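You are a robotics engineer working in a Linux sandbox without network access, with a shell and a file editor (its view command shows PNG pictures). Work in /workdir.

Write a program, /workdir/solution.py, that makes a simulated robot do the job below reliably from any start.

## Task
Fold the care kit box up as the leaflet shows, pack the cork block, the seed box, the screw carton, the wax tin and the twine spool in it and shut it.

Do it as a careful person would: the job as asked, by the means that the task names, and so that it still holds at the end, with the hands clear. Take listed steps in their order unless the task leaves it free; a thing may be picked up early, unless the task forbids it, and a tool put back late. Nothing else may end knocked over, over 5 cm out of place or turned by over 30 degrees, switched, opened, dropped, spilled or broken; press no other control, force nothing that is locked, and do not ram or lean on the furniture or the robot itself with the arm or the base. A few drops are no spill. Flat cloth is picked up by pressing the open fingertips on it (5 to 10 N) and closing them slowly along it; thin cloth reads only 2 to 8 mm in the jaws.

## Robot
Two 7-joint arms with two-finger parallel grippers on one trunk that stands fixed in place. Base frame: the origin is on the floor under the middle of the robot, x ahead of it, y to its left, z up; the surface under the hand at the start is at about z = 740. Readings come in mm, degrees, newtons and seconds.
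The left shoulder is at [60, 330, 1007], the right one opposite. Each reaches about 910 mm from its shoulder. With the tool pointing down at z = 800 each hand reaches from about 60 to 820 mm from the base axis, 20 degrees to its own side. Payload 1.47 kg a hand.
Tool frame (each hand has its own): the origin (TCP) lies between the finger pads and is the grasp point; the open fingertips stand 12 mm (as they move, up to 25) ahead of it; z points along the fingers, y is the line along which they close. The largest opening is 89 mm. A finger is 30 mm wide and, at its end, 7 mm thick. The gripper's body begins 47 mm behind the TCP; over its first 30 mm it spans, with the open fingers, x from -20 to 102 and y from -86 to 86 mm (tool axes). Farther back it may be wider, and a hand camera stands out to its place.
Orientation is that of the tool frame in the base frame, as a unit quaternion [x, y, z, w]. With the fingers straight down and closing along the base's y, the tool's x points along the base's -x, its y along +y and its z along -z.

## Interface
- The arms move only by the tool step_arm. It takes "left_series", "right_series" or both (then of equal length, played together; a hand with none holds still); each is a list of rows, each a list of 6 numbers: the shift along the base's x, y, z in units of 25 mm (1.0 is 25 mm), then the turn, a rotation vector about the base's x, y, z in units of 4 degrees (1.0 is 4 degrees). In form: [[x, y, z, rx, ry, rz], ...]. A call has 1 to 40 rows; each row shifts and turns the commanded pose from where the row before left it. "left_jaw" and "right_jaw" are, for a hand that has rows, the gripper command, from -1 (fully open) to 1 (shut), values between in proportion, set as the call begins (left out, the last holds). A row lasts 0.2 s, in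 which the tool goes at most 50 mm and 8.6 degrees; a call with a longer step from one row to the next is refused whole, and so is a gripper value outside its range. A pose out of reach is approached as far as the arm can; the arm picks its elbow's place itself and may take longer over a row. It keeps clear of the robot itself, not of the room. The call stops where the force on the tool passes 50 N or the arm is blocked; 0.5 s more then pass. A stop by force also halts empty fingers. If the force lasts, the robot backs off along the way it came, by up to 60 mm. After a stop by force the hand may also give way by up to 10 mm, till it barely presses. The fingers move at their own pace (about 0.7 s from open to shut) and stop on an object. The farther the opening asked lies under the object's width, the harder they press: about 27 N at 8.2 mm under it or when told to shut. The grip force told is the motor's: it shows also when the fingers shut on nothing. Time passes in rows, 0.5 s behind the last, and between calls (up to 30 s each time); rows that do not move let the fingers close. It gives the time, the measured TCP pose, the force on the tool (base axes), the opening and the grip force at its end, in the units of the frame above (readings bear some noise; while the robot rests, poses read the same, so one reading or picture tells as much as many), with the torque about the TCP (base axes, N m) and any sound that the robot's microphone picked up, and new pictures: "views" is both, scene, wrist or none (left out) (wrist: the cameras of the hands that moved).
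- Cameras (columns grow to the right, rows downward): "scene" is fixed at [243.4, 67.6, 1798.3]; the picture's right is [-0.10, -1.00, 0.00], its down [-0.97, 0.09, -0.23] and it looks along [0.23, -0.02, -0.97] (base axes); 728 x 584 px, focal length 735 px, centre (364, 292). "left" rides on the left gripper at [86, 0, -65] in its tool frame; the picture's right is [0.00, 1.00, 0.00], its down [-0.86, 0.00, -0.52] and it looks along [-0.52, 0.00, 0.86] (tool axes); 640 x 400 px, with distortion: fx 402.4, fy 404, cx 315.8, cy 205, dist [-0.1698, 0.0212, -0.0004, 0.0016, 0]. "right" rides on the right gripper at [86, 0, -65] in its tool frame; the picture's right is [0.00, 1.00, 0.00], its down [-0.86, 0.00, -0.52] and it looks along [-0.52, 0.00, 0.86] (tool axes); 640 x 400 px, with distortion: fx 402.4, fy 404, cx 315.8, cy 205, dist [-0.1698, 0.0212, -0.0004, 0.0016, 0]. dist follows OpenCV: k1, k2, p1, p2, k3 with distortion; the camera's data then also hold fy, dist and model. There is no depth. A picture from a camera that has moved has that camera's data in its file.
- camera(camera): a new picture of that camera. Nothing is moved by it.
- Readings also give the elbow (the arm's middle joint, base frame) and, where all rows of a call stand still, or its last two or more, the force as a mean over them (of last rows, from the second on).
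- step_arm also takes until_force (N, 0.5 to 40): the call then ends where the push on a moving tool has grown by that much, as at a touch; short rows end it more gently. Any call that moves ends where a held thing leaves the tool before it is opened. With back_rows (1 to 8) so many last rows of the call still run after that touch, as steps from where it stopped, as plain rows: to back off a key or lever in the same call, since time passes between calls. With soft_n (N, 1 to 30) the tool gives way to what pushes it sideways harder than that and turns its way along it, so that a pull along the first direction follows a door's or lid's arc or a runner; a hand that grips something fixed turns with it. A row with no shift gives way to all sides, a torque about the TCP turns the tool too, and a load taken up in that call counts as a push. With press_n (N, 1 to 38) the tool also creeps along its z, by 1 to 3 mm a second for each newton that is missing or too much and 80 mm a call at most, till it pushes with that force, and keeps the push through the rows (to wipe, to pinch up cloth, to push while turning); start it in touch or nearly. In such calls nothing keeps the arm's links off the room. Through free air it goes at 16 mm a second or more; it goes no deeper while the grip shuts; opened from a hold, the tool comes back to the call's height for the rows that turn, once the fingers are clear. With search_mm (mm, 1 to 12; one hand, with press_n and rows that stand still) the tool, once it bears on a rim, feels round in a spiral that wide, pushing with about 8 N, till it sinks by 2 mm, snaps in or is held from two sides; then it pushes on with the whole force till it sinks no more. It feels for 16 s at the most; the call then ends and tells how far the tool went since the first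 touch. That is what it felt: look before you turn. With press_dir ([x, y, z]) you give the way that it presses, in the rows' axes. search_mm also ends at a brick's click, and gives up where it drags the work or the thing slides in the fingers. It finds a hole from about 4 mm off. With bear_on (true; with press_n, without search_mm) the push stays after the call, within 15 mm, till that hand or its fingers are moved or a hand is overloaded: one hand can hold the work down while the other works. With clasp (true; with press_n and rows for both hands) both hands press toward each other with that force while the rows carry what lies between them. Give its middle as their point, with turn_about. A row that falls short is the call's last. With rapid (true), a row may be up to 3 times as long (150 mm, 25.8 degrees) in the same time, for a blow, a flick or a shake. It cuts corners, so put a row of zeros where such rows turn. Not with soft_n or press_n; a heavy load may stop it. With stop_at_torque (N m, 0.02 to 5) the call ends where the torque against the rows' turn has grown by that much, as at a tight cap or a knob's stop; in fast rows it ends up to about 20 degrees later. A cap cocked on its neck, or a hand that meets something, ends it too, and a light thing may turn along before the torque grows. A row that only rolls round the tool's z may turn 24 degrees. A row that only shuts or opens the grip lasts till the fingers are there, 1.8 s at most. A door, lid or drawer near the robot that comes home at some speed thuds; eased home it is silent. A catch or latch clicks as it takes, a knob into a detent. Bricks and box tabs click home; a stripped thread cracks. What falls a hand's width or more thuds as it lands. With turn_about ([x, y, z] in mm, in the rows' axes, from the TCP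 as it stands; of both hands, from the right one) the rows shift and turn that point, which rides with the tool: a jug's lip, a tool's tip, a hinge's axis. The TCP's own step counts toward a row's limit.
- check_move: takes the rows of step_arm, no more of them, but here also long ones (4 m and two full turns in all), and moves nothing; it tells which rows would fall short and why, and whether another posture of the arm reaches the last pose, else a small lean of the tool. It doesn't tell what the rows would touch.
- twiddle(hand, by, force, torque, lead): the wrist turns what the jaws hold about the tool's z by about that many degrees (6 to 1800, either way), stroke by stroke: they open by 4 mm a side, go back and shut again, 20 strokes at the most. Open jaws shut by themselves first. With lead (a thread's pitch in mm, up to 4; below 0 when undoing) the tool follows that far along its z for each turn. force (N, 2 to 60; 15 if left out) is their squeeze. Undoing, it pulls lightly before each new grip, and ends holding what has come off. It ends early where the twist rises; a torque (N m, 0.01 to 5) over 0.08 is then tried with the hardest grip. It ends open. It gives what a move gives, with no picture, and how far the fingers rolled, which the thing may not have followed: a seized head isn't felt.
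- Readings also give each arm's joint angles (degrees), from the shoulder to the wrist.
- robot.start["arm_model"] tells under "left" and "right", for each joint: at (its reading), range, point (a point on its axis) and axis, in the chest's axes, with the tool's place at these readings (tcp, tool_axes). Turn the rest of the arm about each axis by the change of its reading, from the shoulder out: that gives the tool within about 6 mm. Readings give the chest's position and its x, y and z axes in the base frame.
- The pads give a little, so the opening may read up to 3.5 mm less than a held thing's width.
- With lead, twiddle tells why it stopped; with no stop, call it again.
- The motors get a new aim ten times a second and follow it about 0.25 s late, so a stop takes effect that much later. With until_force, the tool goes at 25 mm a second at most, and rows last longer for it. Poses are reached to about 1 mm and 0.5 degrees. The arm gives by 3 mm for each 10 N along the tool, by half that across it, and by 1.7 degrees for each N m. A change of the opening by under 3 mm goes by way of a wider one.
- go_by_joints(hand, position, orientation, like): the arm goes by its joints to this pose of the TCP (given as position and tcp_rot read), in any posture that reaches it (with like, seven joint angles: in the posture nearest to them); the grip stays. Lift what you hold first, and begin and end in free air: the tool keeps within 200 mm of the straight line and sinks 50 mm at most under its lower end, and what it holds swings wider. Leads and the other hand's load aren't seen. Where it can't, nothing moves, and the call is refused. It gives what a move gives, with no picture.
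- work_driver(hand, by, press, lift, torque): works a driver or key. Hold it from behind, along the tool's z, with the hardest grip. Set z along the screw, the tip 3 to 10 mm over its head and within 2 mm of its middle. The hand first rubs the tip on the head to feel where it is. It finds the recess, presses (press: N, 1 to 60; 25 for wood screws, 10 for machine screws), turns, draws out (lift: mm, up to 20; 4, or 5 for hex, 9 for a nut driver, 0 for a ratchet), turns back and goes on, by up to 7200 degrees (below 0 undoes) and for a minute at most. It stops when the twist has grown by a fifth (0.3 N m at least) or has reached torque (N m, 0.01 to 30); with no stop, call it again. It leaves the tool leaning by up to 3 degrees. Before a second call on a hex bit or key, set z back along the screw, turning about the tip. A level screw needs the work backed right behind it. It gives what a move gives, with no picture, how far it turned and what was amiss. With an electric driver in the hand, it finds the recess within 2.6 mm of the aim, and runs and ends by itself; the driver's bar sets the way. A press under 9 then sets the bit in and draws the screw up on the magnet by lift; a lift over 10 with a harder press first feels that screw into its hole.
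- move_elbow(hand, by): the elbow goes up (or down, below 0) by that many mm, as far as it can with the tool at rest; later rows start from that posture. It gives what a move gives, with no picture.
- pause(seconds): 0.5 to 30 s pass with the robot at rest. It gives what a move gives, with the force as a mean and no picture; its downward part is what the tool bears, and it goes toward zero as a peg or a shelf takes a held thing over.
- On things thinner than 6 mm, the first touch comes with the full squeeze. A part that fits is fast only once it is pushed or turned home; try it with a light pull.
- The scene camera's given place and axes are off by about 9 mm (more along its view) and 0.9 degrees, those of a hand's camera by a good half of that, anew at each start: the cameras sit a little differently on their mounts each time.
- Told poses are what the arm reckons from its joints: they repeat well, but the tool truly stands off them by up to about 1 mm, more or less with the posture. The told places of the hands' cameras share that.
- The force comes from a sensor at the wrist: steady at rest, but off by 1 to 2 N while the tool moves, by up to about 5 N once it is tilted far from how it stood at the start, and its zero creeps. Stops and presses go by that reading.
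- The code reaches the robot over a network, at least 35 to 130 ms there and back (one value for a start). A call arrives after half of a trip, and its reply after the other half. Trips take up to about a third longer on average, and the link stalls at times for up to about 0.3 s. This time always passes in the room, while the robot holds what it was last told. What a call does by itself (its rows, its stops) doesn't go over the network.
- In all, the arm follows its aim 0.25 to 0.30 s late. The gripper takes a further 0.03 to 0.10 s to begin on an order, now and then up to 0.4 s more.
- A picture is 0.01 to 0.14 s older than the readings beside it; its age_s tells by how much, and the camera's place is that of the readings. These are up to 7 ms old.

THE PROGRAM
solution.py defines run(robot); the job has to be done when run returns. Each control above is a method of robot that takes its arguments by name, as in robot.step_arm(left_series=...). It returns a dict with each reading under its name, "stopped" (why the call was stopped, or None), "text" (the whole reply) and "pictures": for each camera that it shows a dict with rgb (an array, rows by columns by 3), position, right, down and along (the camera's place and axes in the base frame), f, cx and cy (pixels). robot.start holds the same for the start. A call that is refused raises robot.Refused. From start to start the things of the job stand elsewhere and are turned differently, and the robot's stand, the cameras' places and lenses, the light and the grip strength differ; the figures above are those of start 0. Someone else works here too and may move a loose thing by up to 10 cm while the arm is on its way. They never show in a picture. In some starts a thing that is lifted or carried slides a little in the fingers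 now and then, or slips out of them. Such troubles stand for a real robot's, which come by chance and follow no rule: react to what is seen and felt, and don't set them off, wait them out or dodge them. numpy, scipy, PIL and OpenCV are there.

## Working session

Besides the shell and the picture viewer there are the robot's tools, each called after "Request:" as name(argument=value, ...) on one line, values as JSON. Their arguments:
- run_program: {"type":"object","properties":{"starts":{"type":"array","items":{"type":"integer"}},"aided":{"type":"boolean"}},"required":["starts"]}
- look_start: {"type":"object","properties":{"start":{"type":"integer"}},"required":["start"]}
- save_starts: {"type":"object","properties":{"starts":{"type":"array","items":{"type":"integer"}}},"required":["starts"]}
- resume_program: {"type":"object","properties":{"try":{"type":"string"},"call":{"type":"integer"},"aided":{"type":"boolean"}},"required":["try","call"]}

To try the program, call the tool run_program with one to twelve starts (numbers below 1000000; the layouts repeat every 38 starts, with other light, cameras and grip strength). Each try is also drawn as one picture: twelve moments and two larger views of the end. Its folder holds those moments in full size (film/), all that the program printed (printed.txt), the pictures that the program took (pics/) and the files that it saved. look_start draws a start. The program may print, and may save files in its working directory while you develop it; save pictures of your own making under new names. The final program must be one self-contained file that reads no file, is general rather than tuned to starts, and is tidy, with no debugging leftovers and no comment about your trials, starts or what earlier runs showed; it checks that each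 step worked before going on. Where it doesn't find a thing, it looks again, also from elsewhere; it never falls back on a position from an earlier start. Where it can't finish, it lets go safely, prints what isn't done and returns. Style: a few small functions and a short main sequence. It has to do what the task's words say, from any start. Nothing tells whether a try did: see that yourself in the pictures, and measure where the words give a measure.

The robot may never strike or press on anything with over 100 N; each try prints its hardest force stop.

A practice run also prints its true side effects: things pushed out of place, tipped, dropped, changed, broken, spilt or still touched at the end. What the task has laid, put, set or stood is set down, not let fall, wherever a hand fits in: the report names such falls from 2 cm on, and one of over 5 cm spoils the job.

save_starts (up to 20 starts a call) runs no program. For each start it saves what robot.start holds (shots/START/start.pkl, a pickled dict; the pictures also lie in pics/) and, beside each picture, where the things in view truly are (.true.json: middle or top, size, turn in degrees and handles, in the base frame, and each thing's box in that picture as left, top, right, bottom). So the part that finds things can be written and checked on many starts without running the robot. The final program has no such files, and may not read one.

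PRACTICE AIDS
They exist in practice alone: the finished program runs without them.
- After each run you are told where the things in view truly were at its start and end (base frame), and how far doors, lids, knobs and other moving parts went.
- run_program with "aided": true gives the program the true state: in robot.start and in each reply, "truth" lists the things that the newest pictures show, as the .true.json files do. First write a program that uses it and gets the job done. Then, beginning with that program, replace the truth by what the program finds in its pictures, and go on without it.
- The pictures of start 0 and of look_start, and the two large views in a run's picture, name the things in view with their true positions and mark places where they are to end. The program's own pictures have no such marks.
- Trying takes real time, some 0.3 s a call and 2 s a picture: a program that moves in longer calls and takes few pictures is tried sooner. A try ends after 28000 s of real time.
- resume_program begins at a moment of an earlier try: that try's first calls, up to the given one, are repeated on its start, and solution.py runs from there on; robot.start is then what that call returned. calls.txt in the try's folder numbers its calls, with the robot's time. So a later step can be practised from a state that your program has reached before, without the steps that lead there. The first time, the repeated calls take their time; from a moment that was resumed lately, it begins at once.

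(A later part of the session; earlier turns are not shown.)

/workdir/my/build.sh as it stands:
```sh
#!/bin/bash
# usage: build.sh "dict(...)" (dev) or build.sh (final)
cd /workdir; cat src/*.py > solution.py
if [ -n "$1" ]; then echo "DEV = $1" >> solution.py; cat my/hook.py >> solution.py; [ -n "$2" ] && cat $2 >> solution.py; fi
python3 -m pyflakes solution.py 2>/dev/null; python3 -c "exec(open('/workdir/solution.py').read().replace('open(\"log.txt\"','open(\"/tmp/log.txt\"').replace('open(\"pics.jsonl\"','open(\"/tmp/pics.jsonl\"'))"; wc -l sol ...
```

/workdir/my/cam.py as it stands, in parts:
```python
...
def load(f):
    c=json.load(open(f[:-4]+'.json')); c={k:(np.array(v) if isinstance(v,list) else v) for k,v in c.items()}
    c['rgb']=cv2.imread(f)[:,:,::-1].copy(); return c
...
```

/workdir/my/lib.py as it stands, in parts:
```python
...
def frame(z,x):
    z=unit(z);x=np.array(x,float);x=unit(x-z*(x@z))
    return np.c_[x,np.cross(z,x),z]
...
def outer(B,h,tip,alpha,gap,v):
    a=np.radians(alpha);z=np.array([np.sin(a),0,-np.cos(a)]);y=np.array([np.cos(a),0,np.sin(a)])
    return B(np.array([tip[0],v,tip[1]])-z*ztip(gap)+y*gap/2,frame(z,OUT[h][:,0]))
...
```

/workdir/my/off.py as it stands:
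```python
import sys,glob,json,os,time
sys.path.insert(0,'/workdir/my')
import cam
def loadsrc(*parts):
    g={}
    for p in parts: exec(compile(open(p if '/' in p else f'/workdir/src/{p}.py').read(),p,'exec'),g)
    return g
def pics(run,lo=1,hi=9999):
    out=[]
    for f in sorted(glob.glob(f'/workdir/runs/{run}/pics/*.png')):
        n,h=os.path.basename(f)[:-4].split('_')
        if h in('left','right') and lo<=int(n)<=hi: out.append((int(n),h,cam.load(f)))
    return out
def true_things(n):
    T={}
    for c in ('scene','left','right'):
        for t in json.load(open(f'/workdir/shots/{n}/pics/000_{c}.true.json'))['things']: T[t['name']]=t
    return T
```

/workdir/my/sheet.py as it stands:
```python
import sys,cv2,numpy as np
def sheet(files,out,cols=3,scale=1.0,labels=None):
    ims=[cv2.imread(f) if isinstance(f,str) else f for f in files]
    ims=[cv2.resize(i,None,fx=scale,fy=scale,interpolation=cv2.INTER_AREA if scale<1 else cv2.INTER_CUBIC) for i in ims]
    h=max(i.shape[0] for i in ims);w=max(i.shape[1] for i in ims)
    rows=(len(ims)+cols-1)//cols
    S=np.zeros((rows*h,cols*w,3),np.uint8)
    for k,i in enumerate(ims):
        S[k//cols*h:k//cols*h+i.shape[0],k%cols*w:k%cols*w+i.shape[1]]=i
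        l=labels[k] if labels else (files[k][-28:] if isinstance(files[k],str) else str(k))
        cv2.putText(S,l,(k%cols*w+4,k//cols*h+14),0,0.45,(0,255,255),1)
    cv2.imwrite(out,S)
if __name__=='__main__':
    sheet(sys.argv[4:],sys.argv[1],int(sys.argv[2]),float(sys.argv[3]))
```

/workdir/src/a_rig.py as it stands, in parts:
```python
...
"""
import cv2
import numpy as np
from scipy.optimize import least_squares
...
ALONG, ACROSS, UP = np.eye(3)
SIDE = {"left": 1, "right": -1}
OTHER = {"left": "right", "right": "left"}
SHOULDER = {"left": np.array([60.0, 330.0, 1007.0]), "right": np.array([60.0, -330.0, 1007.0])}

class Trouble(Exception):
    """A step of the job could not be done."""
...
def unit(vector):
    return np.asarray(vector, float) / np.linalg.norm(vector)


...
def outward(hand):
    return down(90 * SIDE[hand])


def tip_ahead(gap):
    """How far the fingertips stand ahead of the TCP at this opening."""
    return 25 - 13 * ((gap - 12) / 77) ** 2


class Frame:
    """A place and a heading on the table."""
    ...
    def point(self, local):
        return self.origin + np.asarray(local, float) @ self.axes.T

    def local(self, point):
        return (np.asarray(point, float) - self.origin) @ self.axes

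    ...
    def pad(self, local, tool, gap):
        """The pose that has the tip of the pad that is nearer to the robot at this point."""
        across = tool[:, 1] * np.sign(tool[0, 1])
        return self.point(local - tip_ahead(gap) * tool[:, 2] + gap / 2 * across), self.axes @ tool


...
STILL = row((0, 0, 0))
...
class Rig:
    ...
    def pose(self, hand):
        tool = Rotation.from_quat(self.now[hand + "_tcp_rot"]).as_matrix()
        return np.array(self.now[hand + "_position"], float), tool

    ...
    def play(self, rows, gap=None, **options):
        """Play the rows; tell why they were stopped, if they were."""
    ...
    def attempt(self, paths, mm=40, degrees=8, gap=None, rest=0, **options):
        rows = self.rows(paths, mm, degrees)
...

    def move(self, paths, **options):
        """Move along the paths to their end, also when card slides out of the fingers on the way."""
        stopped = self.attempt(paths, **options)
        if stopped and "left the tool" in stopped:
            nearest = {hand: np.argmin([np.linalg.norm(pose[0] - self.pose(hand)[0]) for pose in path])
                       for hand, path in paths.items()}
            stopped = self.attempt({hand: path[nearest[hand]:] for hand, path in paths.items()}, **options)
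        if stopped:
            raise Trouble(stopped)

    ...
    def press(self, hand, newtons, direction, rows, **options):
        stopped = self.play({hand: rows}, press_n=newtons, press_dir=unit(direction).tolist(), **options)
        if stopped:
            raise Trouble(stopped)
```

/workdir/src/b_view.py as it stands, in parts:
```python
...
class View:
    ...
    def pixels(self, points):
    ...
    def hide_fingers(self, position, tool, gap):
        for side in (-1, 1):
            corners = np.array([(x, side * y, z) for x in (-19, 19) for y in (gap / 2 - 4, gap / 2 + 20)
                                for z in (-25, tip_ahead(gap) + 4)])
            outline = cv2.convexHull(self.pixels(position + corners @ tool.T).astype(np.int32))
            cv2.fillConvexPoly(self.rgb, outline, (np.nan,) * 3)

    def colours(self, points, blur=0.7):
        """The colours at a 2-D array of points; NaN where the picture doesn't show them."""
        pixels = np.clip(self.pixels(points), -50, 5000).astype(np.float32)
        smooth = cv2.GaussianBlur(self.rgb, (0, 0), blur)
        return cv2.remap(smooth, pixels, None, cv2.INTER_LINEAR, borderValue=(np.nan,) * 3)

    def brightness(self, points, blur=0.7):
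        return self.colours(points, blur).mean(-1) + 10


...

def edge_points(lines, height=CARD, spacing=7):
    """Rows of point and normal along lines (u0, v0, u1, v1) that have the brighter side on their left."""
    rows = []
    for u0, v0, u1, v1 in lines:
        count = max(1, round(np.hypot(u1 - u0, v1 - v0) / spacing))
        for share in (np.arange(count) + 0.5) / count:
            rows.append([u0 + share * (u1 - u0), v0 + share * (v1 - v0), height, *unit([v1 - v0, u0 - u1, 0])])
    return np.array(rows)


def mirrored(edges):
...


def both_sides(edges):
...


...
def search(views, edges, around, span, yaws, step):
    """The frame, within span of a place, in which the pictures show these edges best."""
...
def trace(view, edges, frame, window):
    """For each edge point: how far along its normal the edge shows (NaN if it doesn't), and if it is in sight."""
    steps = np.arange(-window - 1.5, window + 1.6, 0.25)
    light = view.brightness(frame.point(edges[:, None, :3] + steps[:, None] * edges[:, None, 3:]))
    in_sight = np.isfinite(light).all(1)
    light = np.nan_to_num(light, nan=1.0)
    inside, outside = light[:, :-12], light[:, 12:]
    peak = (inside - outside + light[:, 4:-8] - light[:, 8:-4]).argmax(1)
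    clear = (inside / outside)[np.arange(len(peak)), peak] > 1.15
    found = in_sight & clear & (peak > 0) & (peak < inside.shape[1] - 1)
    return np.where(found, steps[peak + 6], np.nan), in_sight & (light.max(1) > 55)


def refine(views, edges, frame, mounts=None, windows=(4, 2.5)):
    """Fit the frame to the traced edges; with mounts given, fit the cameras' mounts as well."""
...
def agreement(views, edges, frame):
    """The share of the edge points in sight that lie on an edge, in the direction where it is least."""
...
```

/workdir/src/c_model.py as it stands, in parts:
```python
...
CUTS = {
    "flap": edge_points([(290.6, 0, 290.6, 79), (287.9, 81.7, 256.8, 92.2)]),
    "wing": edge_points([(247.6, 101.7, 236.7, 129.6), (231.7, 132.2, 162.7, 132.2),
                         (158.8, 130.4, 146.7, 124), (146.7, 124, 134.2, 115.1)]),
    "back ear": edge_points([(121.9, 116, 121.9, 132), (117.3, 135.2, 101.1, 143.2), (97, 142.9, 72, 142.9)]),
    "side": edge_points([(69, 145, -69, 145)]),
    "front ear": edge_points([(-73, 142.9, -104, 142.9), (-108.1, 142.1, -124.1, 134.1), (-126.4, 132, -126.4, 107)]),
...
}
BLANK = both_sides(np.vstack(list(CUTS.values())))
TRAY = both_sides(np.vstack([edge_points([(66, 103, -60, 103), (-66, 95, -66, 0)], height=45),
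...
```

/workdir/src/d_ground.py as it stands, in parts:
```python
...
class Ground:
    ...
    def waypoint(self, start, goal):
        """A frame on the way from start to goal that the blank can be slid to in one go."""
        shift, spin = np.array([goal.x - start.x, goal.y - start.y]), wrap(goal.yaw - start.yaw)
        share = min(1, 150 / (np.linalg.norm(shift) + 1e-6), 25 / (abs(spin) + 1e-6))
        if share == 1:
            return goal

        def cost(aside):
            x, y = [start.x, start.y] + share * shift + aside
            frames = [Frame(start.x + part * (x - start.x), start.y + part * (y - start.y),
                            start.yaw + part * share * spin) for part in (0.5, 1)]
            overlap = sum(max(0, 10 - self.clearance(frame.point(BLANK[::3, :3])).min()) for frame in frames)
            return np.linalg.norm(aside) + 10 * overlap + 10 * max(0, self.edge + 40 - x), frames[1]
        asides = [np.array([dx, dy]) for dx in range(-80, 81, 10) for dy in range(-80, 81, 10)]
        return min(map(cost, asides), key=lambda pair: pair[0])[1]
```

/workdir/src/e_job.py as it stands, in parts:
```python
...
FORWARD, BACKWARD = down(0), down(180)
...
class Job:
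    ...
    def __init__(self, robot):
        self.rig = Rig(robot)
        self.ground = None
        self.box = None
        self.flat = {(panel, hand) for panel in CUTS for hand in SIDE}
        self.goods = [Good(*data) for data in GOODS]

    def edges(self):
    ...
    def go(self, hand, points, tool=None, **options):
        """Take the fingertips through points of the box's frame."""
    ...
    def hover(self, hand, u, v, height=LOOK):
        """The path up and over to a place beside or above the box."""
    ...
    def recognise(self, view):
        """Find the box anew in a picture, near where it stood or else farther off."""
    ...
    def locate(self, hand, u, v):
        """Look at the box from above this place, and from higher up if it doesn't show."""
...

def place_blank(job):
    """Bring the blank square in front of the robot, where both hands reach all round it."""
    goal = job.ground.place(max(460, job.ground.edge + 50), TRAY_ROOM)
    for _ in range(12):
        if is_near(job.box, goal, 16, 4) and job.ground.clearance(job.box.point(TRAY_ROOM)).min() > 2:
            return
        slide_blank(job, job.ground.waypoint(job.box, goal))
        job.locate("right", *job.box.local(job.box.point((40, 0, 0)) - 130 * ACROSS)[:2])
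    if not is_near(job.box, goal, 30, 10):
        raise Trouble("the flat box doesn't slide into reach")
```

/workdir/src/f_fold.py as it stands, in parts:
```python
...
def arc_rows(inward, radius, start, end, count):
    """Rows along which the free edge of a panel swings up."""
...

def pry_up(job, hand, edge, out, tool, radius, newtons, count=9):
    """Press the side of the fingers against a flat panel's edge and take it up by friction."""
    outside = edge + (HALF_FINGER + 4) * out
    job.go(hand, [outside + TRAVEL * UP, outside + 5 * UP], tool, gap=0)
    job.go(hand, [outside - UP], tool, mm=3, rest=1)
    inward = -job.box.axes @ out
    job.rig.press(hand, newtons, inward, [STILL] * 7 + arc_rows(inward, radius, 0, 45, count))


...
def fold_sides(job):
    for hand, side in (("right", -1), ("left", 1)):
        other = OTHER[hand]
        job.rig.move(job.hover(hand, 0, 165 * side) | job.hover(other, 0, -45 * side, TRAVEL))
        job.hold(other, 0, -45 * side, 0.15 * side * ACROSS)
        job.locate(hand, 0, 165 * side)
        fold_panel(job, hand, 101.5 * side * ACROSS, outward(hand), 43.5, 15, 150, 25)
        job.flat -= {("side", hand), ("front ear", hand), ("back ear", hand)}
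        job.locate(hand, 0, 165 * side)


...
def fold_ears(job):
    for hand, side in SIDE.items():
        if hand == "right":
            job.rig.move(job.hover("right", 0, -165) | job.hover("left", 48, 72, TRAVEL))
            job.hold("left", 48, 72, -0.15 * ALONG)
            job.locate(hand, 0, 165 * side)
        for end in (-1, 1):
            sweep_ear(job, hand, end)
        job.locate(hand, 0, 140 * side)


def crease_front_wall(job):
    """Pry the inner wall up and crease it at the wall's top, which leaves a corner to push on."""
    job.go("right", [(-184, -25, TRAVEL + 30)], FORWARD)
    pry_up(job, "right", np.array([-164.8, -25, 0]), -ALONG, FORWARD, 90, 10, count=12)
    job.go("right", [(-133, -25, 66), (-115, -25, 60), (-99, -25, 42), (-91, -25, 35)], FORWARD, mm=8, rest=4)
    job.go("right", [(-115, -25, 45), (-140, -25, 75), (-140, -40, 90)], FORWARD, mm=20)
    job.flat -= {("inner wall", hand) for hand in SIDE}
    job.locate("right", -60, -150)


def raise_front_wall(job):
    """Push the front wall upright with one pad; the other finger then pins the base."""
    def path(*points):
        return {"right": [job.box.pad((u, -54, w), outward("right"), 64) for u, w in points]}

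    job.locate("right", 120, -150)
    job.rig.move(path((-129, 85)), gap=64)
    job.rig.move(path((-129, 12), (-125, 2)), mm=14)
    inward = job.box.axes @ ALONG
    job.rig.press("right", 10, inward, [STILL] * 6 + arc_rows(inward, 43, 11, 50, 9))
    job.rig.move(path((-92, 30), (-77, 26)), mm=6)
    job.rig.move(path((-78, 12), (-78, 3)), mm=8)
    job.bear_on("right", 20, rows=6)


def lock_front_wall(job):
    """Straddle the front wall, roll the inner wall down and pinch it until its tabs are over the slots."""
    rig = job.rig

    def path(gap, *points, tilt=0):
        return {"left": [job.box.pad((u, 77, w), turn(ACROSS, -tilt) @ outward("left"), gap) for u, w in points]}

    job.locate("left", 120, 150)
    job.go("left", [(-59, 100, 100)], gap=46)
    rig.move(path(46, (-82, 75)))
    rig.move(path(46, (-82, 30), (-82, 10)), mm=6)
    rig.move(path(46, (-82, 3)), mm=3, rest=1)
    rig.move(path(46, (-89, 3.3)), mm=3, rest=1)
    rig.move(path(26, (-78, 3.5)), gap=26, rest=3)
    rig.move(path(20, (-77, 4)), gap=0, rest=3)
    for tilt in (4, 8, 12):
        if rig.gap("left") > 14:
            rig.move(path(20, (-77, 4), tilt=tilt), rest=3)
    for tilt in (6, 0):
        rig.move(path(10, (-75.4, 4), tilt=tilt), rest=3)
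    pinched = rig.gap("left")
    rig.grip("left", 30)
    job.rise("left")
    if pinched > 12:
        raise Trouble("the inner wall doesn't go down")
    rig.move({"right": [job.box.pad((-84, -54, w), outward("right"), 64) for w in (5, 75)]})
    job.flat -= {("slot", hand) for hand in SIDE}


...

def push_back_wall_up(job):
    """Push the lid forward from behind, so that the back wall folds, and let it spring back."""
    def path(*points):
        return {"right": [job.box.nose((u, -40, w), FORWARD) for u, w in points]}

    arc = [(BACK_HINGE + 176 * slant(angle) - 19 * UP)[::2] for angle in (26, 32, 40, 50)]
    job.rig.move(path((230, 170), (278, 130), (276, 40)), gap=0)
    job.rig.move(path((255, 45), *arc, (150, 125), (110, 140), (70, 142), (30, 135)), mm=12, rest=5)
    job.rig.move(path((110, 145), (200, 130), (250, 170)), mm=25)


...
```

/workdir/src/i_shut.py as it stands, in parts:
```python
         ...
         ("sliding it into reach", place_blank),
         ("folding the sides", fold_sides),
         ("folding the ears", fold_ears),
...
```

View /tmp/a.png

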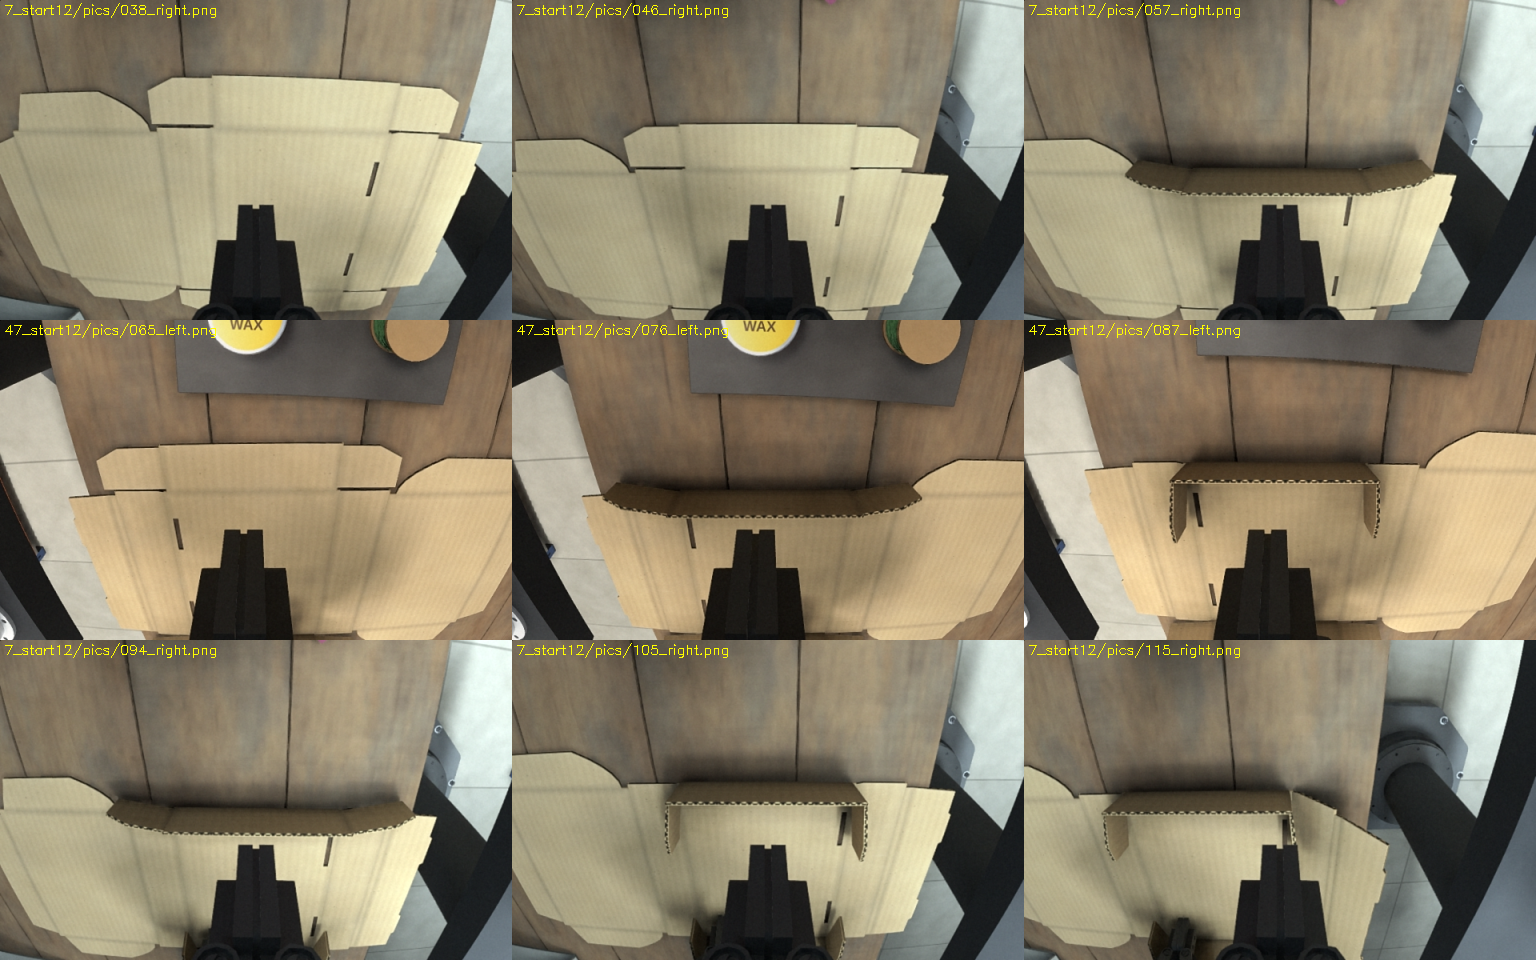

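```bash
cd /workdir && cat >> my/off.py <<'E'
import pickle,numpy as np
np.set_printoptions(precision=1,suppress=True,linewidth=200)
def source(): return ''.join(open(f).read() for f in sorted(glob.glob('/workdir/src/*.py')))
def shots(run):
    "[(info, picture)] of a hooked run"
    info=[json.loads(l) for l in open(f'/workdir/runs/{run}/pics.jsonl')];info=[i for i in info if i['hand']!='scene']
    P=pics(run);P=P[len(P)-len(info):]
    return [(i,p) for i,(n,h,p) in zip(info,P)]
def mkview(g,i,p,mounts):
    v=g['View'](p,i['hand'],mounts[i['hand']]);v.hide_fingers(np.array(i['pose'][0]),g['Rotation'].from_quat(i['pose'][1]).as_matrix(),i['pose'][2]);v.info=i
    t=i['truth']['care kit box'];v.true=g['Frame'](t['centre'][0],t['centre'][1],g['wrap'](t['yaw']+90));return v
def err(g,f,T): return np.r_[T.local(f.origin)[:2],g['wrap'](f.yaw-T.yaw)]
def state(run,k): return pickle.load(open(f'/workdir/runs/{run}/state{k}.pkl','rb'))
E
cat > /tmp/t1.py <<'E'
import sys;sys.path.insert(0,'/workdir/my')
from off import *
for ch in ("self.colours(points, blur).mean(-1) + 10","np.maximum(self.colours(points, blur) @ np.float32([0.7, 0.7, -0.9]), 0) + 15"):
  g={};exec(source().replace("self.colours(points, blur).mean(-1) + 10",ch),g);globals().update(g)
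  print(ch)
  for n in (4,7,12,16):
    S=shots(f'047_start{n}');mounts={h:np.zeros(6) for h in SIDE}
    V=[mkview(g,i,p,mounts) for i,p in S[:9]];T=V[0].true
    f=search(V,BLANK[::2],Frame(540,-100),320,range(-180,180,3),4);f=refine(V,BLANK,f,mounts,(10,7,4,2.5,2))
    print(n,err(g,f,T),mounts['right'],mounts['left'],[round(agreement([v],BLANK,f),2) for v in V])
    print('   ',*[err(g,refine([v],BLANK,f),f) for v in V])
    W=[mkview(g,i,p,mounts) for i,p in S[9:] if 'place_blank' in i['where']]+[mkview(g,i,p,mounts) for i,p in S[9:] if 'fold_sides' in i['where']][:1]
    print('   later',*[err(g,refine([v],BLANK,v.true),v.true) for v in W[-3:]])
E
python3 /tmp/t1.py
```

```text
self.colours(points, blur).mean(-1) + 10
4 [-1.7 -0.8  0.4] [-8.3 -0.1 -2.2  0.5 -0.2 -0.3] [ -1.2  -2.8 -10.2   0.1  -0.7   0.2] [np.float64(0.95), np.float64(0.77), np.float64(0.58), np.float64(0.84), np.float64(0.69), np.float64(0.99), np.float64(0.63), np.float64(0.63), np.float64(1.0)]
    [ 0.2 -0.3  0. ] [-0.  -0.   0.1] [ 0.  -0.3  0. ] [-0.1 -0.5  0. ] [-0.4 -0.9 -0.1] [-0.1  0.9 -0.2] [-0.1  1.9 -0.3] [-0.4  1.3 -0.3] [ 0.4  0.3 -0.1]
   later [-2.8 -0.2 -0.1] [-3.  -0.4 -0. ] [-2.5 -0.8  0. ]
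7 [0.4 0.6 0.7] [-3.5 -5.6 -3.   0.6  0.4 -0.5] [-1.8 -1.3 -5.6 -0.6  0.2 -0.7] [np.float64(1.0), np.float64(0.9), np.float64(1.0), np.float64(1.0), np.float64(0.03), np.float64(1.0), np.float64(1.0), np.float64(1.0), np.float64(1.0)]
    [ 0.  -0.   0.1] [ 0.  -0.2  0. ] [ 0.2 -0.   0. ] [-0.  -0.1  0. ] [ 2.7 -0.5 -0.2] [-0.1  0.2 -0.1] [-0.2  0.3 -0.2] [ 0.  -0.  -0.1] [-0.2  0.1 -0.1]
   later [-0.6 -0.8  0.6] [-1.6 -0.8  1.1] [-1.3  0.   1.1]
12 [-0.4 -0.6 -0.5] [-0.1  0.9  0.7 -0.2 -0.2 -0.2] [ 5.3  1.9  8.1  0.1 -0.6  0.5] [np.float64(1.0), np.float64(0.79), np.float64(0.75), np.float64(1.0), np.float64(0.77), np.float64(1.0), np.float64(1.0), np.float64(0.74), np.float64(0.89)]
    [ 0.  -0.4  0. ] [ 0.1 -0.1  0.1] [ 0.1 -0.2 -0. ] [-0.  -0.4  0. ] [-2.  -0.6  0. ] [-0.   0.5 -0. ] [0.2 0.5 0.1] [-0.1  0.1 -0.1] [-0.1  0.2  0. ]
   later [-0.6  0.2 -0.1] [-0.7  0.3 -0.6] [ 0.3 -0.5 -0.6]
16 [-0.   1.4  0.4] [ 2.9  1.3 15.4 -0.3  0.2  0. ] [-2.3 -4.8  9.2 -0.6  0.1  0.5] [np.float64(0.72), np.float64(0.88), np.float64(0.81), np.float64(1.0), np.float64(1.0), np.float64(0.94), np.float64(1.0), np.float64(1.0), np.float64(1.0)]
    [0.1 0.2 0.1] [-0.2  0.  -0. ] [-0.2  0.1 -0.2] [ 0.1 -0.1  0. ] [ 0.2  0.8 -0.1] [-0.1 -0.2  0. ] [-0.1  0.2  0. ] [ 0.2 -0.1 -0. ] [ 0.  -0.3 -0. ]
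   later [-0.6  0.2  0.6] [-0.1  0.8  0.2] [-0.6  0.5  0.2]
np.maximum(self.colours(points, blur) @ np.float32([0.7, 0.7, -0.9]), 0) + 15
4 [-1.7 -0.8  0.4] [-8.3 -0.2 -2.2  0.5 -0.2 -0.3] [ -1.2  -2.9 -10.2   0.1  -0.7   0.2] [np.float64(0.72), np.float64(0.84), np.float64(0.58), np.float64(0.84), np.float64(0.44), np.float64(0.9), np.float64(0.65), np.float64(0.68), np.float64(1.0)]
    [ 0.2 -0.3  0. ] [-0.  -0.   0.1] [ 0.  -0.3  0.1] [-0.1 -0.4 -0. ] [-0.6 -0.8 -0.1] [-0.2  1.  -0.2] [-0.1  1.9 -0.3] [-0.4  1.3 -0.3] [ 0.3  0.3 -0.1]
   later [-2.9 -0.2 -0.1] [-3.1 -0.4  0. ] [-2.5 -0.8  0.1]
7 [0.4 0.6 0.7] [-3.5 -5.6 -3.   0.6  0.4 -0.5] [-1.9 -1.2 -5.5 -0.5  0.2 -0.7] [np.float64(0.97), np.float64(0.89), np.float64(1.0), np.float64(0.98), np.float64(0.03), np.float64(0.98), np.float64(1.0), np.float64(1.0), np.float64(1.0)]
    [ 0.  -0.   0.1] [ 0.  -0.2  0. ] [ 0.3 -0.   0. ] [-0.  -0.2  0. ] [ 2.7 -0.5 -0.2] [-0.1  0.1 -0.1] [-0.2  0.4 -0.2] [-0.   0.  -0.1] [-0.2  0.  -0.1]
   later [-0.6 -0.8  0.6] [-1.6 -0.8  1.1] [-1.3  0.   1.1]
12 [-0.4 -0.6 -0.5] [-0.2  0.8  0.7 -0.2 -0.2 -0.2] [ 5.3  1.9  8.1  0.1 -0.6  0.5] [np.float64(1.0), np.float64(1.0), np.float64(0.98), np.float64(1.0), np.float64(0.52), np.float64(1.0), np.float64(1.0), np.float64(1.0), np.float64(1.0)]
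    [ 0.1 -0.4 -0. ] [ 0.1 -0.1  0.1] [ 0.1 -0.2 -0. ] [-0.  -0.4 -0. ] [-2.1 -0.6  0. ] [-0.1  0.5 -0. ] [0.2 0.5 0.1] [-0.1  0.1 -0.1] [-0.1  0.3 -0. ]
   later [-0.6  0.2 -0.1] [-0.7  0.3 -0.6] [ 0.2 -0.5 -0.6]
16 [-0.   1.4  0.4] [ 3.   1.3 15.5 -0.3  0.2  0. ] [-2.3 -4.8  9.2 -0.5  0.1  0.5] [np.float64(0.72), np.float64(0.88), np.float64(0.79), np.float64(1.0), np.float64(1.0), np.float64(0.94), np.float64(1.0), np.float64(1.0), np.float64(1.0)]
    [0.1 0.2 0.1] [-0.2  0.  -0. ] [-0.2  0.1 -0.2] [ 0.  -0.2  0. ] [ 0.2  0.8 -0.1] [-0.1 -0.2  0. ] [-0.1  0.2  0. ] [ 0.2 -0.1 -0. ] [ 0.  -0.3 -0. ]
   later [-0.6  0.3  0.6] [-0.2  0.8  0.2] [-0.6  0.5  0.2]
```

```bash
cd /workdir && cat > /tmp/t2.py <<'E'
import sys;sys.path.insert(0,'/workdir/my')
from off import *
g={};exec(source(),g);globals().update(g)
print({n:true_things(n)['care kit box']['size'] for n in range(0,28,3)})
for n in (4,7,12):
    S=shots(f'047_start{n}');mounts={h:np.zeros(6) for h in SIDE}
    V=[mkview(g,i,p,mounts) for i,p in S[:9]];T=V[0].true
    f=refine(V,BLANK,T,mounts,(10,7,4,2.5,2));print(n,err(g,f,T))
    for v in V:
        out=[]
        for name,e in CUTS.items():
            for E in (e,mirrored(e)):
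                o=trace(v,E,f,4)[0];a=np.abs(E[:,3])>.8;b=np.abs(E[:,4])>.8
                out.append('/'.join('%4.1f'%np.nanmedian(o[m]) if np.isfinite(o[m]).sum()>1 else '    ' for m in (a,b))if name!='slot' else '%4.1f'%(np.nanmean(o[E[:,3]<0])/2-np.nanmean(o[E[:,3]>0])/2))
        if n==4 or v is V[2] or v is V[7]: print('  ',v.hand[0],'|'.join(out))
print(list(CUTS))
E
python3 /tmp/t2.py 2>/dev/null
```

```text
{0: [203.0, 148.0, 3.0], 3: [203.0, 148.0, 3.0], 6: [203.0, 148.0, 3.0], 9: [203.0, 148.0, 3.0], 12: [203.0, 148.0, 3.0], 15: [203.0, 148.0, 3.0], 18: [203.0, 148.0, 3.0], 21: [203.0, 148.0, 3.0], 24: [203.0, 148.0, 3.0], 27: [203.0, 148.0, 3.0]}
4 [-1.7 -0.8  0.5]
   r -0.2/-0.5| 0.0/ 0.2|-0.5/ 0.0| 0.2/ 0.2|-0.2/-0.2| 0.2/ 0.5|    /-0.5|    / 0.2|    /-0.2|-0.2/ 0.2|-0.2/-0.2|-0.2/ 0.4|-0.3|-0.4
   r     /    | 1.0/ 0.2|    / 0.2|    /    | 0.1/ 0.2|    / 0.2|    /-0.2|    /-0.2| 0.0/ 0.0| 0.2/ 0.0|    /-0.5|    /    | 0.2| 0.3
   r     /    |    /    |    /    |    /    |-0.1/-0.2| 0.0/ 0.2|    /-0.5|    / 0.2| 0.1/-0.2|    / 0.5|    /    |    /    |-0.1| 0.0
   r     /-0.5|    /    |    /    |    /    |    /-0.5|    /    |    /-0.5|    /    |    /    |    /    | 0.5/    | 0.2/    |-0.1| 0.0
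   l     /    | 0.4/    |    /    |    /    | 0.1/-0.8|    /    |    /-1.0|    /    |    /-0.5|    /    |    /    |    /    | nan| nan
   l -0.5/-0.5|-0.2/    |-0.4/ 0.4|    /    | 0.1/ 0.8|    /    |    / 1.2|    /-0.2|-0.8/ 1.8| 0.8/-0.5| 0.0/ 1.5| 0.5/-1.0|-0.2| 0.3
   l     /    |    /    |    / 1.1|    /    | 1.5/ 1.8|    /    |    / 1.8|    /    |-0.2/ 2.2|    /    | 0.0/ 2.8|    /    |-0.1| nan
   l     /    |    /    |    /    |    /    |    / 0.8|    /    |    / 1.2|    /    |    / 2.0| 0.8/    |    /    |    /    | 0.0| 0.8
   l     /    | 0.8/    |    / 0.0|    /    | 1.8/ 0.5|    /    |    / 0.2|    /    |    / 0.6|    /    |    /    |    /    |-0.3| nan
7 [0.4 0.6 0.6]
   r     /    |    /    |    /    |    /    |    /    |    / 0.2|    /-0.2|    / 0.0|-0.1/ 0.0|-0.5/ 0.0|-0.2/ 0.0|-0.2/ 0.0|-0.0|-0.2
   l     /    |    /    |    /    |    /    |    /    |    /    |    / 0.0|    /    |-0.1/ 0.2| 0.2/ 0.0| 0.0/ 0.2| 0.0/ 0.0|-0.2| 0.1
12 [-0.4 -0.6 -0.5]
   r     /    |    /    |    /    |    / 0.2| 0.1/-0.2| 0.2/ 0.2|    /-0.2|    / 0.0|-0.2/ 0.0|    / 0.2|-0.1/ 0.0| 0.0/ 0.2|-0.1|-0.0
   l     /    |    /    |    /    |    /    |    / 0.0|    /    |    / 0.0|    /-0.2| 0.1/ 0.2|    / 0.1| 0.0/ 0.5|    /    |-0.0| 0.0
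['flap', 'wing', 'back ear', 'side', 'front ear', 'inner wall', 'slot']
```

```bash
cd /workdir && for n in 4 7 12 16; do python3 - <<E
import json,glob
print($n,[(f[-9:-5],json.load(open(f)).get('age_s')) for f in sorted(glob.glob('runs/047_start$n/pics/*.json'))[3:14]])
E
done; grep survey runs/047_start4/log.txt | cut -c1-150; cat runs/047_start4/pics/018_left.json | tr -d ' \n' | cut -c1-900
```

```text
4 [('ight', 0.021), ('ight', 0.042), ('ight', 0.018), ('ight', 0.029), ('left', 0.019), ('left', 0.039), ('left', 0.046), ('left', 0.043), ('left', 0.04), ('ight', 0.03), ('ight', 0.034)]
7 [('ight', 0.022), ('ight', 0.038), ('ight', 0.04), ('ight', 0.033), ('left', 0.031), ('left', 0.025), ('left', 0.031), ('left', 0.014), ('left', 0.03), ('ight', 0.043), ('ight', 0.049)]
12 [('ight', 0.029), ('ight', 0.031), ('ight', 0.043), ('ight', 0.031), ('left', 0.038), ('left', 0.042), ('left', 0.054), ('left', 0.037), ('left', 0.049), ('ight', 0.048), ('ight', 0.037)]
16 [('ight', 0.02), ('ight', 0.016), ('ight', 0.035), ('ight', 0.021), ('left', 0.037), ('left', 0.033), ('left', 0.019), ('left', 0.016), ('left', 0.025), ('ight', 0.023), ('ight', 0.028)]
1 t2 settle<survey L [419.3 200.  274.6] F[ 0.  -0.1 -0.1] g88.7
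2 t3 settle<survey R [ 400.2 -200.   275. ] F[0.3 0.  0.1] g88.7
3 t4 survey R [ 399.8 -199.8  274.9] F[ 0.1 -0.2  0.1] g88.7
4 look<survey PIC right box 501.0 -241.0 5.0 
5 t7 survey R [ 480.8 -119.8  195.3] F[ 0.2  0.1 -0.1] g88.7
6 look<survey PIC right box 501.0 -241.0 5.0 
7 t10 survey R [ 559.5 -199.6  234.1] F[ 0.4 -0.3 -0.1] g88.7
8 look<survey PIC right box 501.0 -241.0 5.0 
9 t13 survey R [ 499.4 -260.1  125.2] F[ 0.  -0.1  0.4] g88.7
10 look<survey PIC right box 501.0 -241.0 5.0 
11 t15 survey R [ 480.2 -479.3  179.5] F[ 0.2 -0.2  0.4] g88.7
12 t16 survey L [420.2 200.  274.8] F[0.3 0.  0.1] g88.7
13 look<survey PIC left box 501.0 -241.0 5.0 
14 t18 survey L [399.9 -80.6 235.7] F[0.2 0.  0.1] g88.7
15 look<survey PIC left box 501.0 -241.0 5.0 
16 t22 survey L [ 450.6 -149.5  154.9] F[0.2 0.  0. ] g88.7
17 look<survey PIC left box 501.0 -241.0 5.0 
18 t25 survey L [519.6 -59.8 194.1] F[ 0.  -0.2  0.1] g88.7
19 look<survey PIC left box 501.0 -241.0 5.0 
20 t28 survey L [500.7 -40.2 115. ] F[ 0.2 -0.1  0. ] g88.7
21 look<survey PIC left box 501.0 -241.0 5.0 
{"position":[312.3,-80.5,1063.8],"right":[0.0007,1.0,0.0035],"down":[0.8556,-0.0023,0.5176],"along":[0.5176,0.0026,-0.8557],"f":402.4,"cx":315.8,"cy":205.0,"fy":404.0,"dist":[-0.1698,0.0212,-0.0004,0.0016,0],"model":"radial","age_s":0.039}
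```

```bash
cd /workdir && python3 - <<'E'
def sub(p,a,b):
    p='/workdir/src/'+p+'.py';s=open(p).read();assert a in s,(p,a);open(p,'w').write(s.replace(a,b))
sub('b_view','''    light = view.brightness(frame.point(edges[:, None, :3] + steps[:, None] * edges[:, None, 3:]))
    in_sight = np.isfinite(light).all(1)
    light = np.nan_to_num(light, nan=1.0)
    inside, outside = light[:, :-12], light[:, 12:]
    peak = (inside - outside + light[:, 4:-8] - light[:, 8:-4]).argmax(1)
    clear = (inside / outside)[np.arange(len(peak)), peak] > 1.15
    found = in_sight & clear & (peak > 0) & (peak < inside.shape[1] - 1)
    return np.where(found, steps[peak + 6], np.nan), in_sight & (light.max(1) > 55)
''','''    colours = view.colours(frame.point(edges[:, None, :3] + steps[:, None] * edges[:, None, 3:]))
    in_sight = np.isfinite(colours).all((1, 2))
    shades = np.maximum(np.nan_to_num(colours) @ CARD_SHADES, 0) + 12
    inside, outside = shades[:, :-12], shades[:, 12:]
    peak = (inside - outside + shades[:, 4:-8] - shades[:, 8:-4]).max(-1).argmax(1)
    clear = (inside / outside).max(-1)[np.arange(len(peak)), peak] > 1.15
    found = in_sight & clear & (peak > 0) & (peak < inside.shape[1] - 1)
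    return np.where(found, steps[peak + 6], np.nan), in_sight & (shades[..., 0].max(1) > 55)
''')
sub('b_view','''def edge_points(''','''# Card is lighter than the table, and yellower than the floor.
CARD_SHADES = np.array([(1 / 3, 1 / 3, 1 / 3), (0.7, 0.7, -0.9)]).T


def edge_points(''')
open('/workdir/src/b_view.py','a').write('''

def fold_angle(view, frame, hinge, out, up, spots, sign=1):
    """How far a panel is folded from out toward up: where its edge, swung through the picture, meets a step in light.

    The spots on its edge are given as lengths along the hinge and away from it.
    """
    angles = np.arange(-12, 135)
    arc = np.outer(np.cos(np.radians(angles)), out) + np.outer(np.sin(np.radians(angles)), up)
    light = np.log(view.brightness(frame.point([hinge + along * np.cross(out, up) + away * arc for along, away in spots])))
    steps = np.nan_to_num(light[:, 4:] - light[:, :-4]).sum(0)
    return angles[2 + np.argmax(sign * steps)]
''')
sub('c_model','''(146.7, 124, 134.2, 115.1)]),''','''(146.7, 124, 134.2, 115.1)]),
    "back wall": edge_points([(115, 103, 78, 103)]),
    "front wall": edge_points([(-78, 103, -115, 103)]),''')
sub('a_rig','''        stopped = self.play({hand: rows}, press_n=newtons, press_dir=unit(direction).tolist(), **options)
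        if stopped:
            raise Trouble(stopped)
''','''        """Play the rows while pressing, also on from where card slides out of the fingers."""
        for _ in range(4):
            stopped = self.play({hand: rows}, press_n=newtons, press_dir=unit(direction).tolist(), **options)
            if not stopped or SLID_OUT not in stopped:
                break
            rows = rows[int(re.search(r"\\d+", stopped).group()) - 1:]
        if stopped:
            raise Trouble(stopped)
''')
sub('a_rig','''        stopped = self.attempt(paths, **options)
        if stopped and "left the tool" in stopped:
            nearest = {hand: np.argmin([np.linalg.norm(pose[0] - self.pose(hand)[0]) for pose in path])
                       for hand, path in paths.items()}
            stopped = self.attempt({hand: path[nearest[hand]:] for hand, path in paths.items()}, **options)
''','''        for _ in range(4):
            stopped = self.attempt(paths, **options)
            if not stopped or SLID_OUT not in stopped:
                break
            paths = {hand: path[np.argmin([np.linalg.norm(pose[0] - self.pose(hand)[0]) for pose in path]):]
                     for hand, path in paths.items()}
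''')
sub('a_rig','import cv2\n','import re\n\nimport cv2\n')
sub('a_rig','SHOULDER = {','SLID_OUT = "left the tool"\nSHOULDER = {')
sub('d_ground','150 / (np','110 / (np')
sub('f_fold','def pry_up(job, hand, edge, out, tool, radius, newtons, count=9):','def pry_up(job, hand, edge, out, tool, radius, newtons, angle=45):')
sub('f_fold','arc_rows(inward, radius, 0, 45, count)','arc_rows(inward, radius, 0, angle, 9)')
sub('f_fold','''FORWARD, 90, 10, count=12)
    job.go("right", [(-133, -25, 66), (-115, -25, 60), (-99, -25, 42), (-91, -25, 35)], FORWARD, mm=8, rest=4)
''','''FORWARD, 90, 10, angle=30)
    job.go("right", [(-155, -25, 44), (-130, -25, 44), (-112, -25, 40), (-91, -25, 33)], FORWARD, mm=6, rest=4)
''')
sub('f_fold','''    job.flat -= {("inner wall", hand) for hand in SIDE}
    job.locate("right", -60, -150)
''','''    job.flat -= {(panel, hand) for panel in ("front wall", "inner wall") for hand in SIDE}
    job.locate("right", -120, -130)
''')
sub('f_fold','''    def path(*points):
        return {"right": [job.box.pad((u, -54, w), outward("right"), 64) for u, w in points]}

    job.locate("right", 120, -150)
    job.rig.move(path((-129, 85)), gap=64)
    job.rig.move(path((-129, 12), (-125, 2)), mm=14)
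''','''    def path(*points, gap=64):
        return {"right": [job.box.pad((u, -54, w), outward("right"), gap) for u, w in points]}

    job.locate("right", 60, -130)
    job.rig.move(path((-146, 85), (-146, 14), gap=89), gap=89)
    job.rig.move(path((-129, 12), (-125, 3.5)), mm=6, gap=64)
''')
sub('f_fold','job.rig.press("right", 10, inward, [STILL] * 6 + arc_rows(inward, 43, 11, 50, 9))','job.rig.press("right", 12, inward, [STILL] * 6 + arc_rows(inward, 43, 5, 50, 10))')
sub('f_fold','job.locate(hand, 0, 165 * side)','job.locate(hand, 0, 135 * side)')
sub('f_fold','job.hover(hand, 0, 165 * side)','job.hover(hand, 0, 135 * side)')
sub('f_fold','job.locate("left", 120, 150)','job.locate("left", 60, 130)')
sub('f_fold','''    job.go("left", [(-59, 100, 100)], gap=46)
''','''    job.go("left", [(-59, 100, 100)], gap=46)
''')
sub('f_fold','''    push_back_wall_up(job)
''','''    job.flat = set()
    push_back_wall_up(job)
''')
E
cat > /tmp/t3.py <<'E'
import sys;sys.path.insert(0,'/workdir/my')
from off import *
g={};exec(source(),g);globals().update(g)
for n in (4,7,12,16):
    S=shots(f'047_start{n}');mounts=state(f'047_start{n}',2)['mounts'];out=[]
    flat={(p,h) for p in CUTS for h in SIDE};k=0
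    for i,p in S[9:]:
        v=mkview(g,i,p,mounts);s=SIDE[v.hand];T=i['truth']
        if 'fold_sides' in i['where']:
            k+=1
            if k%2==0: flat-={(q,v.hand) for q in ('side','front ear','back ear')}
        if 'front' in i['where'] or 'lid' in i['where']: continue
        class J(Job):
            def __init__(s): s.flat=flat;s.box=Frame(v.true.x+3,v.true.y-4,v.true.yaw+2)
        j=J();ok=j.recognise(v);o='%s %s %.2f'%(ok,err(g,j.box,v.true),agreement([v],j.edges(),j.box))
        if 'place' not in i['where']:
            o+=' side %d/%d'%(fold_angle(v,j.box,np.array([0,101.5*s,1.35]),s*ACROSS,UP,[(t,43.5) for t in range(-55,56,5)]),T[v.hand+' side']['now'])
        if 'ears' in i['where']:
            for e,nm in((-1,'front'),(1,'back')):
                o+=' ear %d/%d'%(fold_angle(v,j.box,np.array([70.8*e,106*s,41]),e*ALONG,-s*ACROSS,[(0,r) for r in range(20,38,2)],-1),T.get(f'{v.hand} {nm} ear',{}).get('now',-99))
        print(n,i['n'],v.hand[0],o)
E
python3 /tmp/t3.py
```

```text
4 26 r True [-2.8 -0.2 -0.1] 0.83
4 31 r True [-3.  -0.4  0. ] 0.78
4 37 r True [-2.5 -0.7  0. ] 0.89 side 2/0
4 46 r True [-2.6 -0.8  0.1] 0.64 side 58/82
4 52 l True [-1.7 -0.1 -0.2] 0.88 side 2/0
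4 61 l True [-2.1  0.2 -0.2] 0.69 side 58/82
4 69 l True [-2.  -0.3 -0.2] 0.87 side 80/80 ear 78/81 ear 73/83
4 75 r True [-1.9 -1.   0. ] 0.64 side 57/82 ear 86/-7 ear 96/-7
4 83 r True [-2.1 -1.   0. ] 0.63 side 80/80 ear 85/82 ear 86/85
7 26 r True [-0.6 -0.8  0.6] 0.99
7 31 r True [-1.6 -0.8  1.1] 0.99
7 37 r True [-1.3  0.   1.1] 0.95 side 1/0
7 46 r True [-1.9 -0.6  1.2] 0.74 side 56/82
7 52 l True [-0.7  0.   1.1] 0.91 side 1/0
7 61 l True [-0.4  0.6  0.9] 0.81 side 59/83
7 69 l True [-1.1 -0.4  0.9] 0.89 side 80/80 ear 78/82 ear 83/84
7 75 r True [-1.2 -0.   0.9] 0.76 side 55/82 ear 116/-7 ear 97/-7
7 83 r True [-1.2 -0.2  1. ] 0.93 side 80/80 ear 78/84 ear 82/82
12 26 r True [-0.6  0.2 -0.1] 0.99
12 31 r True [-0.7  0.3 -0.6] 0.98
12 37 r True [ 0.2 -0.5 -0.6] 1.00 side 2/0
12 46 r True [-0.3 -0.1 -0.5] 0.79 side 58/83
12 52 l True [-0.1 -1.  -0.5] 0.57 side 1/0
12 61 l True [-0.3 -0.1 -0.7] 0.83 side 57/83
12 69 l True [ 0.4 -0.4 -0.6] 0.93 side 78/79 ear 76/82 ear 73/83
12 75 r True [ 0.6  0.3 -0.7] 0.83 side 57/83 ear 115/-10 ear 98/-10
12 83 r True [ 0.6 -0.2 -0.6] 0.96 side 81/81 ear 85/83 ear 75/81
16 26 r True [-0.8  0.9 -0.3] 0.62
16 31 r True [-0.7  1.   0.5] 0.57
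16 36 r True [ 0.2 -0.   0.3] 0.54
16 41 r True [ 0.2  0.4 -0.1] 0.62
16 46 r True [-0.2  0.9  0.1] 0.64
16 51 r True [-0.6  0.2  0.6] 0.78
16 56 r True [-0.1  0.8  0.2] 0.76
16 62 r True [-0.6  0.4  0.2] 0.76 side 2/0
16 71 r False [ 3.3 -3.8  2. ] 0.18 side 62/83
16 77 l True [-0.  -1.3 -0.4] 0.64 side 0/0
16 86 l False [ 3.3 -3.8  2. ] 0.07 side 75/82
16 94 l True [-0.2 -1.1 -0.3] 0.56 side 79/80 ear 77/82 ear 76/84
16 100 r False [ 3.3 -3.8  2. ] 0.12 side 61/83 ear 103/-9 ear 49/-9
16 108 r True [-0.5  0.  -0.1] 0.80 side 80/80 ear 77/82 ear 74/82
```

```bash
cd /workdir && cat >> my/off.py <<'E'
def draw(g,v,frame,edges=None,pts=None):
    import cv2
    im=np.ascontiguousarray(np.nan_to_num(v.rgb,nan=60)[...,::-1].astype(np.uint8))
    if edges is not None:
        o,s=g['trace'](v,edges,frame,3.5)
        for p,a,b in zip(v.pixels(frame.point(edges[:,:3])),o,s):
            if abs(p).max()<3000: cv2.circle(im,(int(p[0]),int(p[1])),2,(0,200,0) if abs(a)<1.8 else (0,0,255) if b else (255,0,0),-1)
    if pts is not None:
        for p in v.pixels(frame.point(pts)).reshape(-1,2): cv2.circle(im,(int(p[0]),int(p[1])),1,(255,255,0),-1)
    return im
E
cat > /tmp/t4.py <<'E'
import sys;sys.path.insert(0,'/workdir/my')
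from off import *
from sheet import sheet
g={};exec(source(),g);globals().update(g);ims=[]
for n,N in ((12,46),(16,86),(16,71),(4,75)):
    S=shots(f'047_start{n}');mounts=state(f'047_start{n}',2)['mounts']
    i,p=[x for x in S if x[0]['n']==N][0];v=mkview(g,i,p,mounts);s=SIDE[v.hand]
    E=both_sides(np.vstack([e for k,e in CUTS.items() if 'ear' not in k and k!='side']))
    pts=np.array([[t,s*(101.5+43.5*np.cos(np.radians(a))),1.35+43.5*np.sin(np.radians(a))] for t in range(-55,56,11) for a in (58,82)])
    ims.append(draw(g,v,v.true,E,pts))
sheet(ims,'/tmp/a.png',2,1)
E
python3 /tmp/t4.py
```

```text
(no output)
```

View /tmp/a.png

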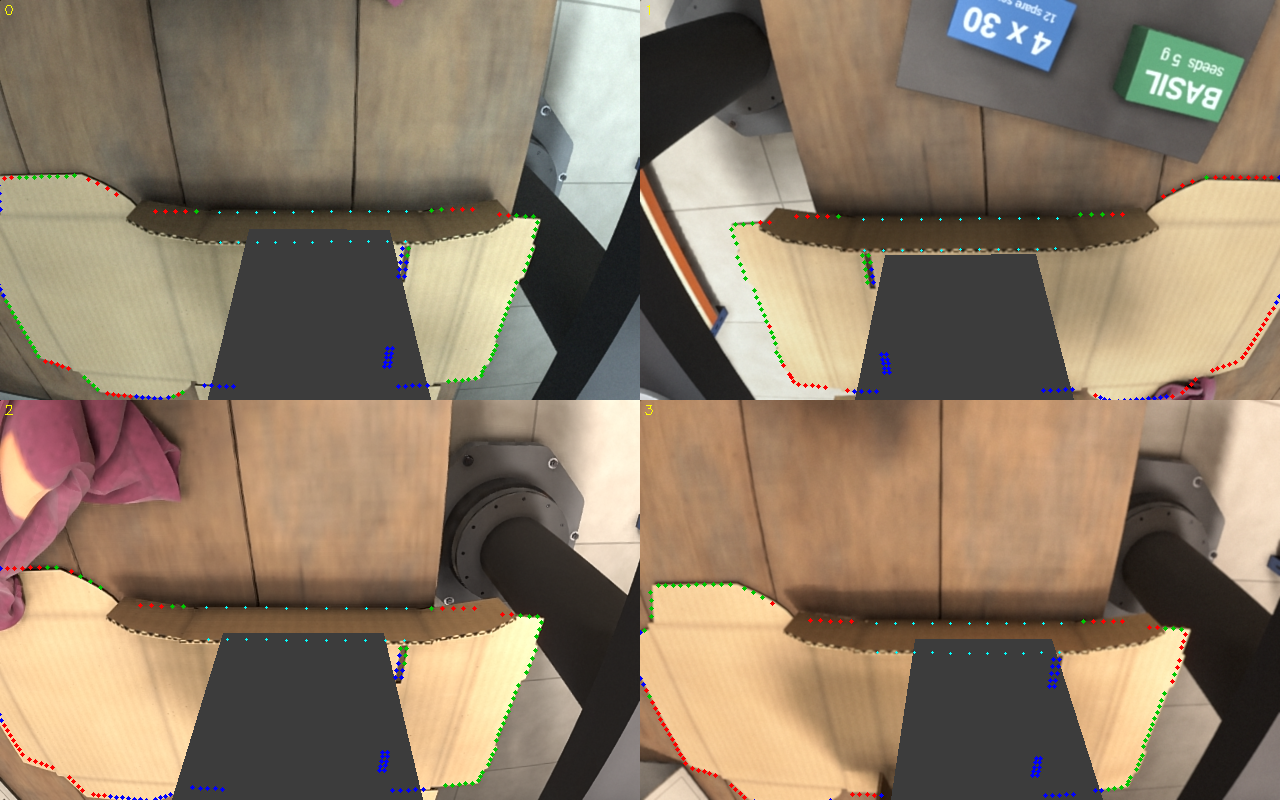

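```bash
cd /workdir && cat > my/sub.py <<'E'
def sub(p,a,b):
    p='/workdir/src/'+p+'.py';s=open(p).read();assert a in s,(p,a);open(p,'w').write(s.replace(a,b))
def between(p,a,b,new):
    "replace from marker a up to (not including) marker b"
    p='/workdir/src/'+p+'.py';s=open(p).read();i=s.index(a);j=s.index(b,i+1) if b else len(s);open(p,'w').write(s[:i]+new+s[j:])
E
python3 - <<'E'
import sys;sys.path.insert(0,'/workdir/my')
from sub import *
between('b_view','        for side in (-1, 1):\n            corners','    def colours(','''        for side in (-1, 1):
            for wide, thick, end in ((18, 10, tip_ahead(gap) + 2), (10, 17, tip_ahead(gap) - 7)):
                corners = np.array([(x, side * y, z) for x in (-wide, wide) for y in (gap / 2 - 3, gap / 2 + thick)
                                    for z in (-25, end)])
                outline = cv2.convexHull(self.pixels(position + corners @ tool.T).astype(np.int32))
                cv2.fillConvexPoly(self.rgb, outline, (np.nan,) * 3)

''')
sub('c_model','BLANK = both_sides(np.vstack(list(CUTS.values())))','''BEHIND_EARS = ("front wall", "back wall")
BLANK = both_sides(np.vstack([cut for panel, cut in CUTS.items() if panel not in BEHIND_EARS]))''')
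sub('e_job','for panel in CUTS for hand in SIDE}','for panel in CUTS if panel not in BEHIND_EARS for hand in SIDE}')
sub('f_fold','''        job.locate(hand, 0, 140 * side)''','''        job.flat |= {(panel, hand) for panel in BEHIND_EARS}
        job.locate(hand, 0, 135 * side)''')
sub('f_fold','job.hover("right", 0, -165)','job.hover("right", 0, -135)')
E
my/build.sh "dict(box=3.5,goods=6)"
```

```text
1273 solution.py
```

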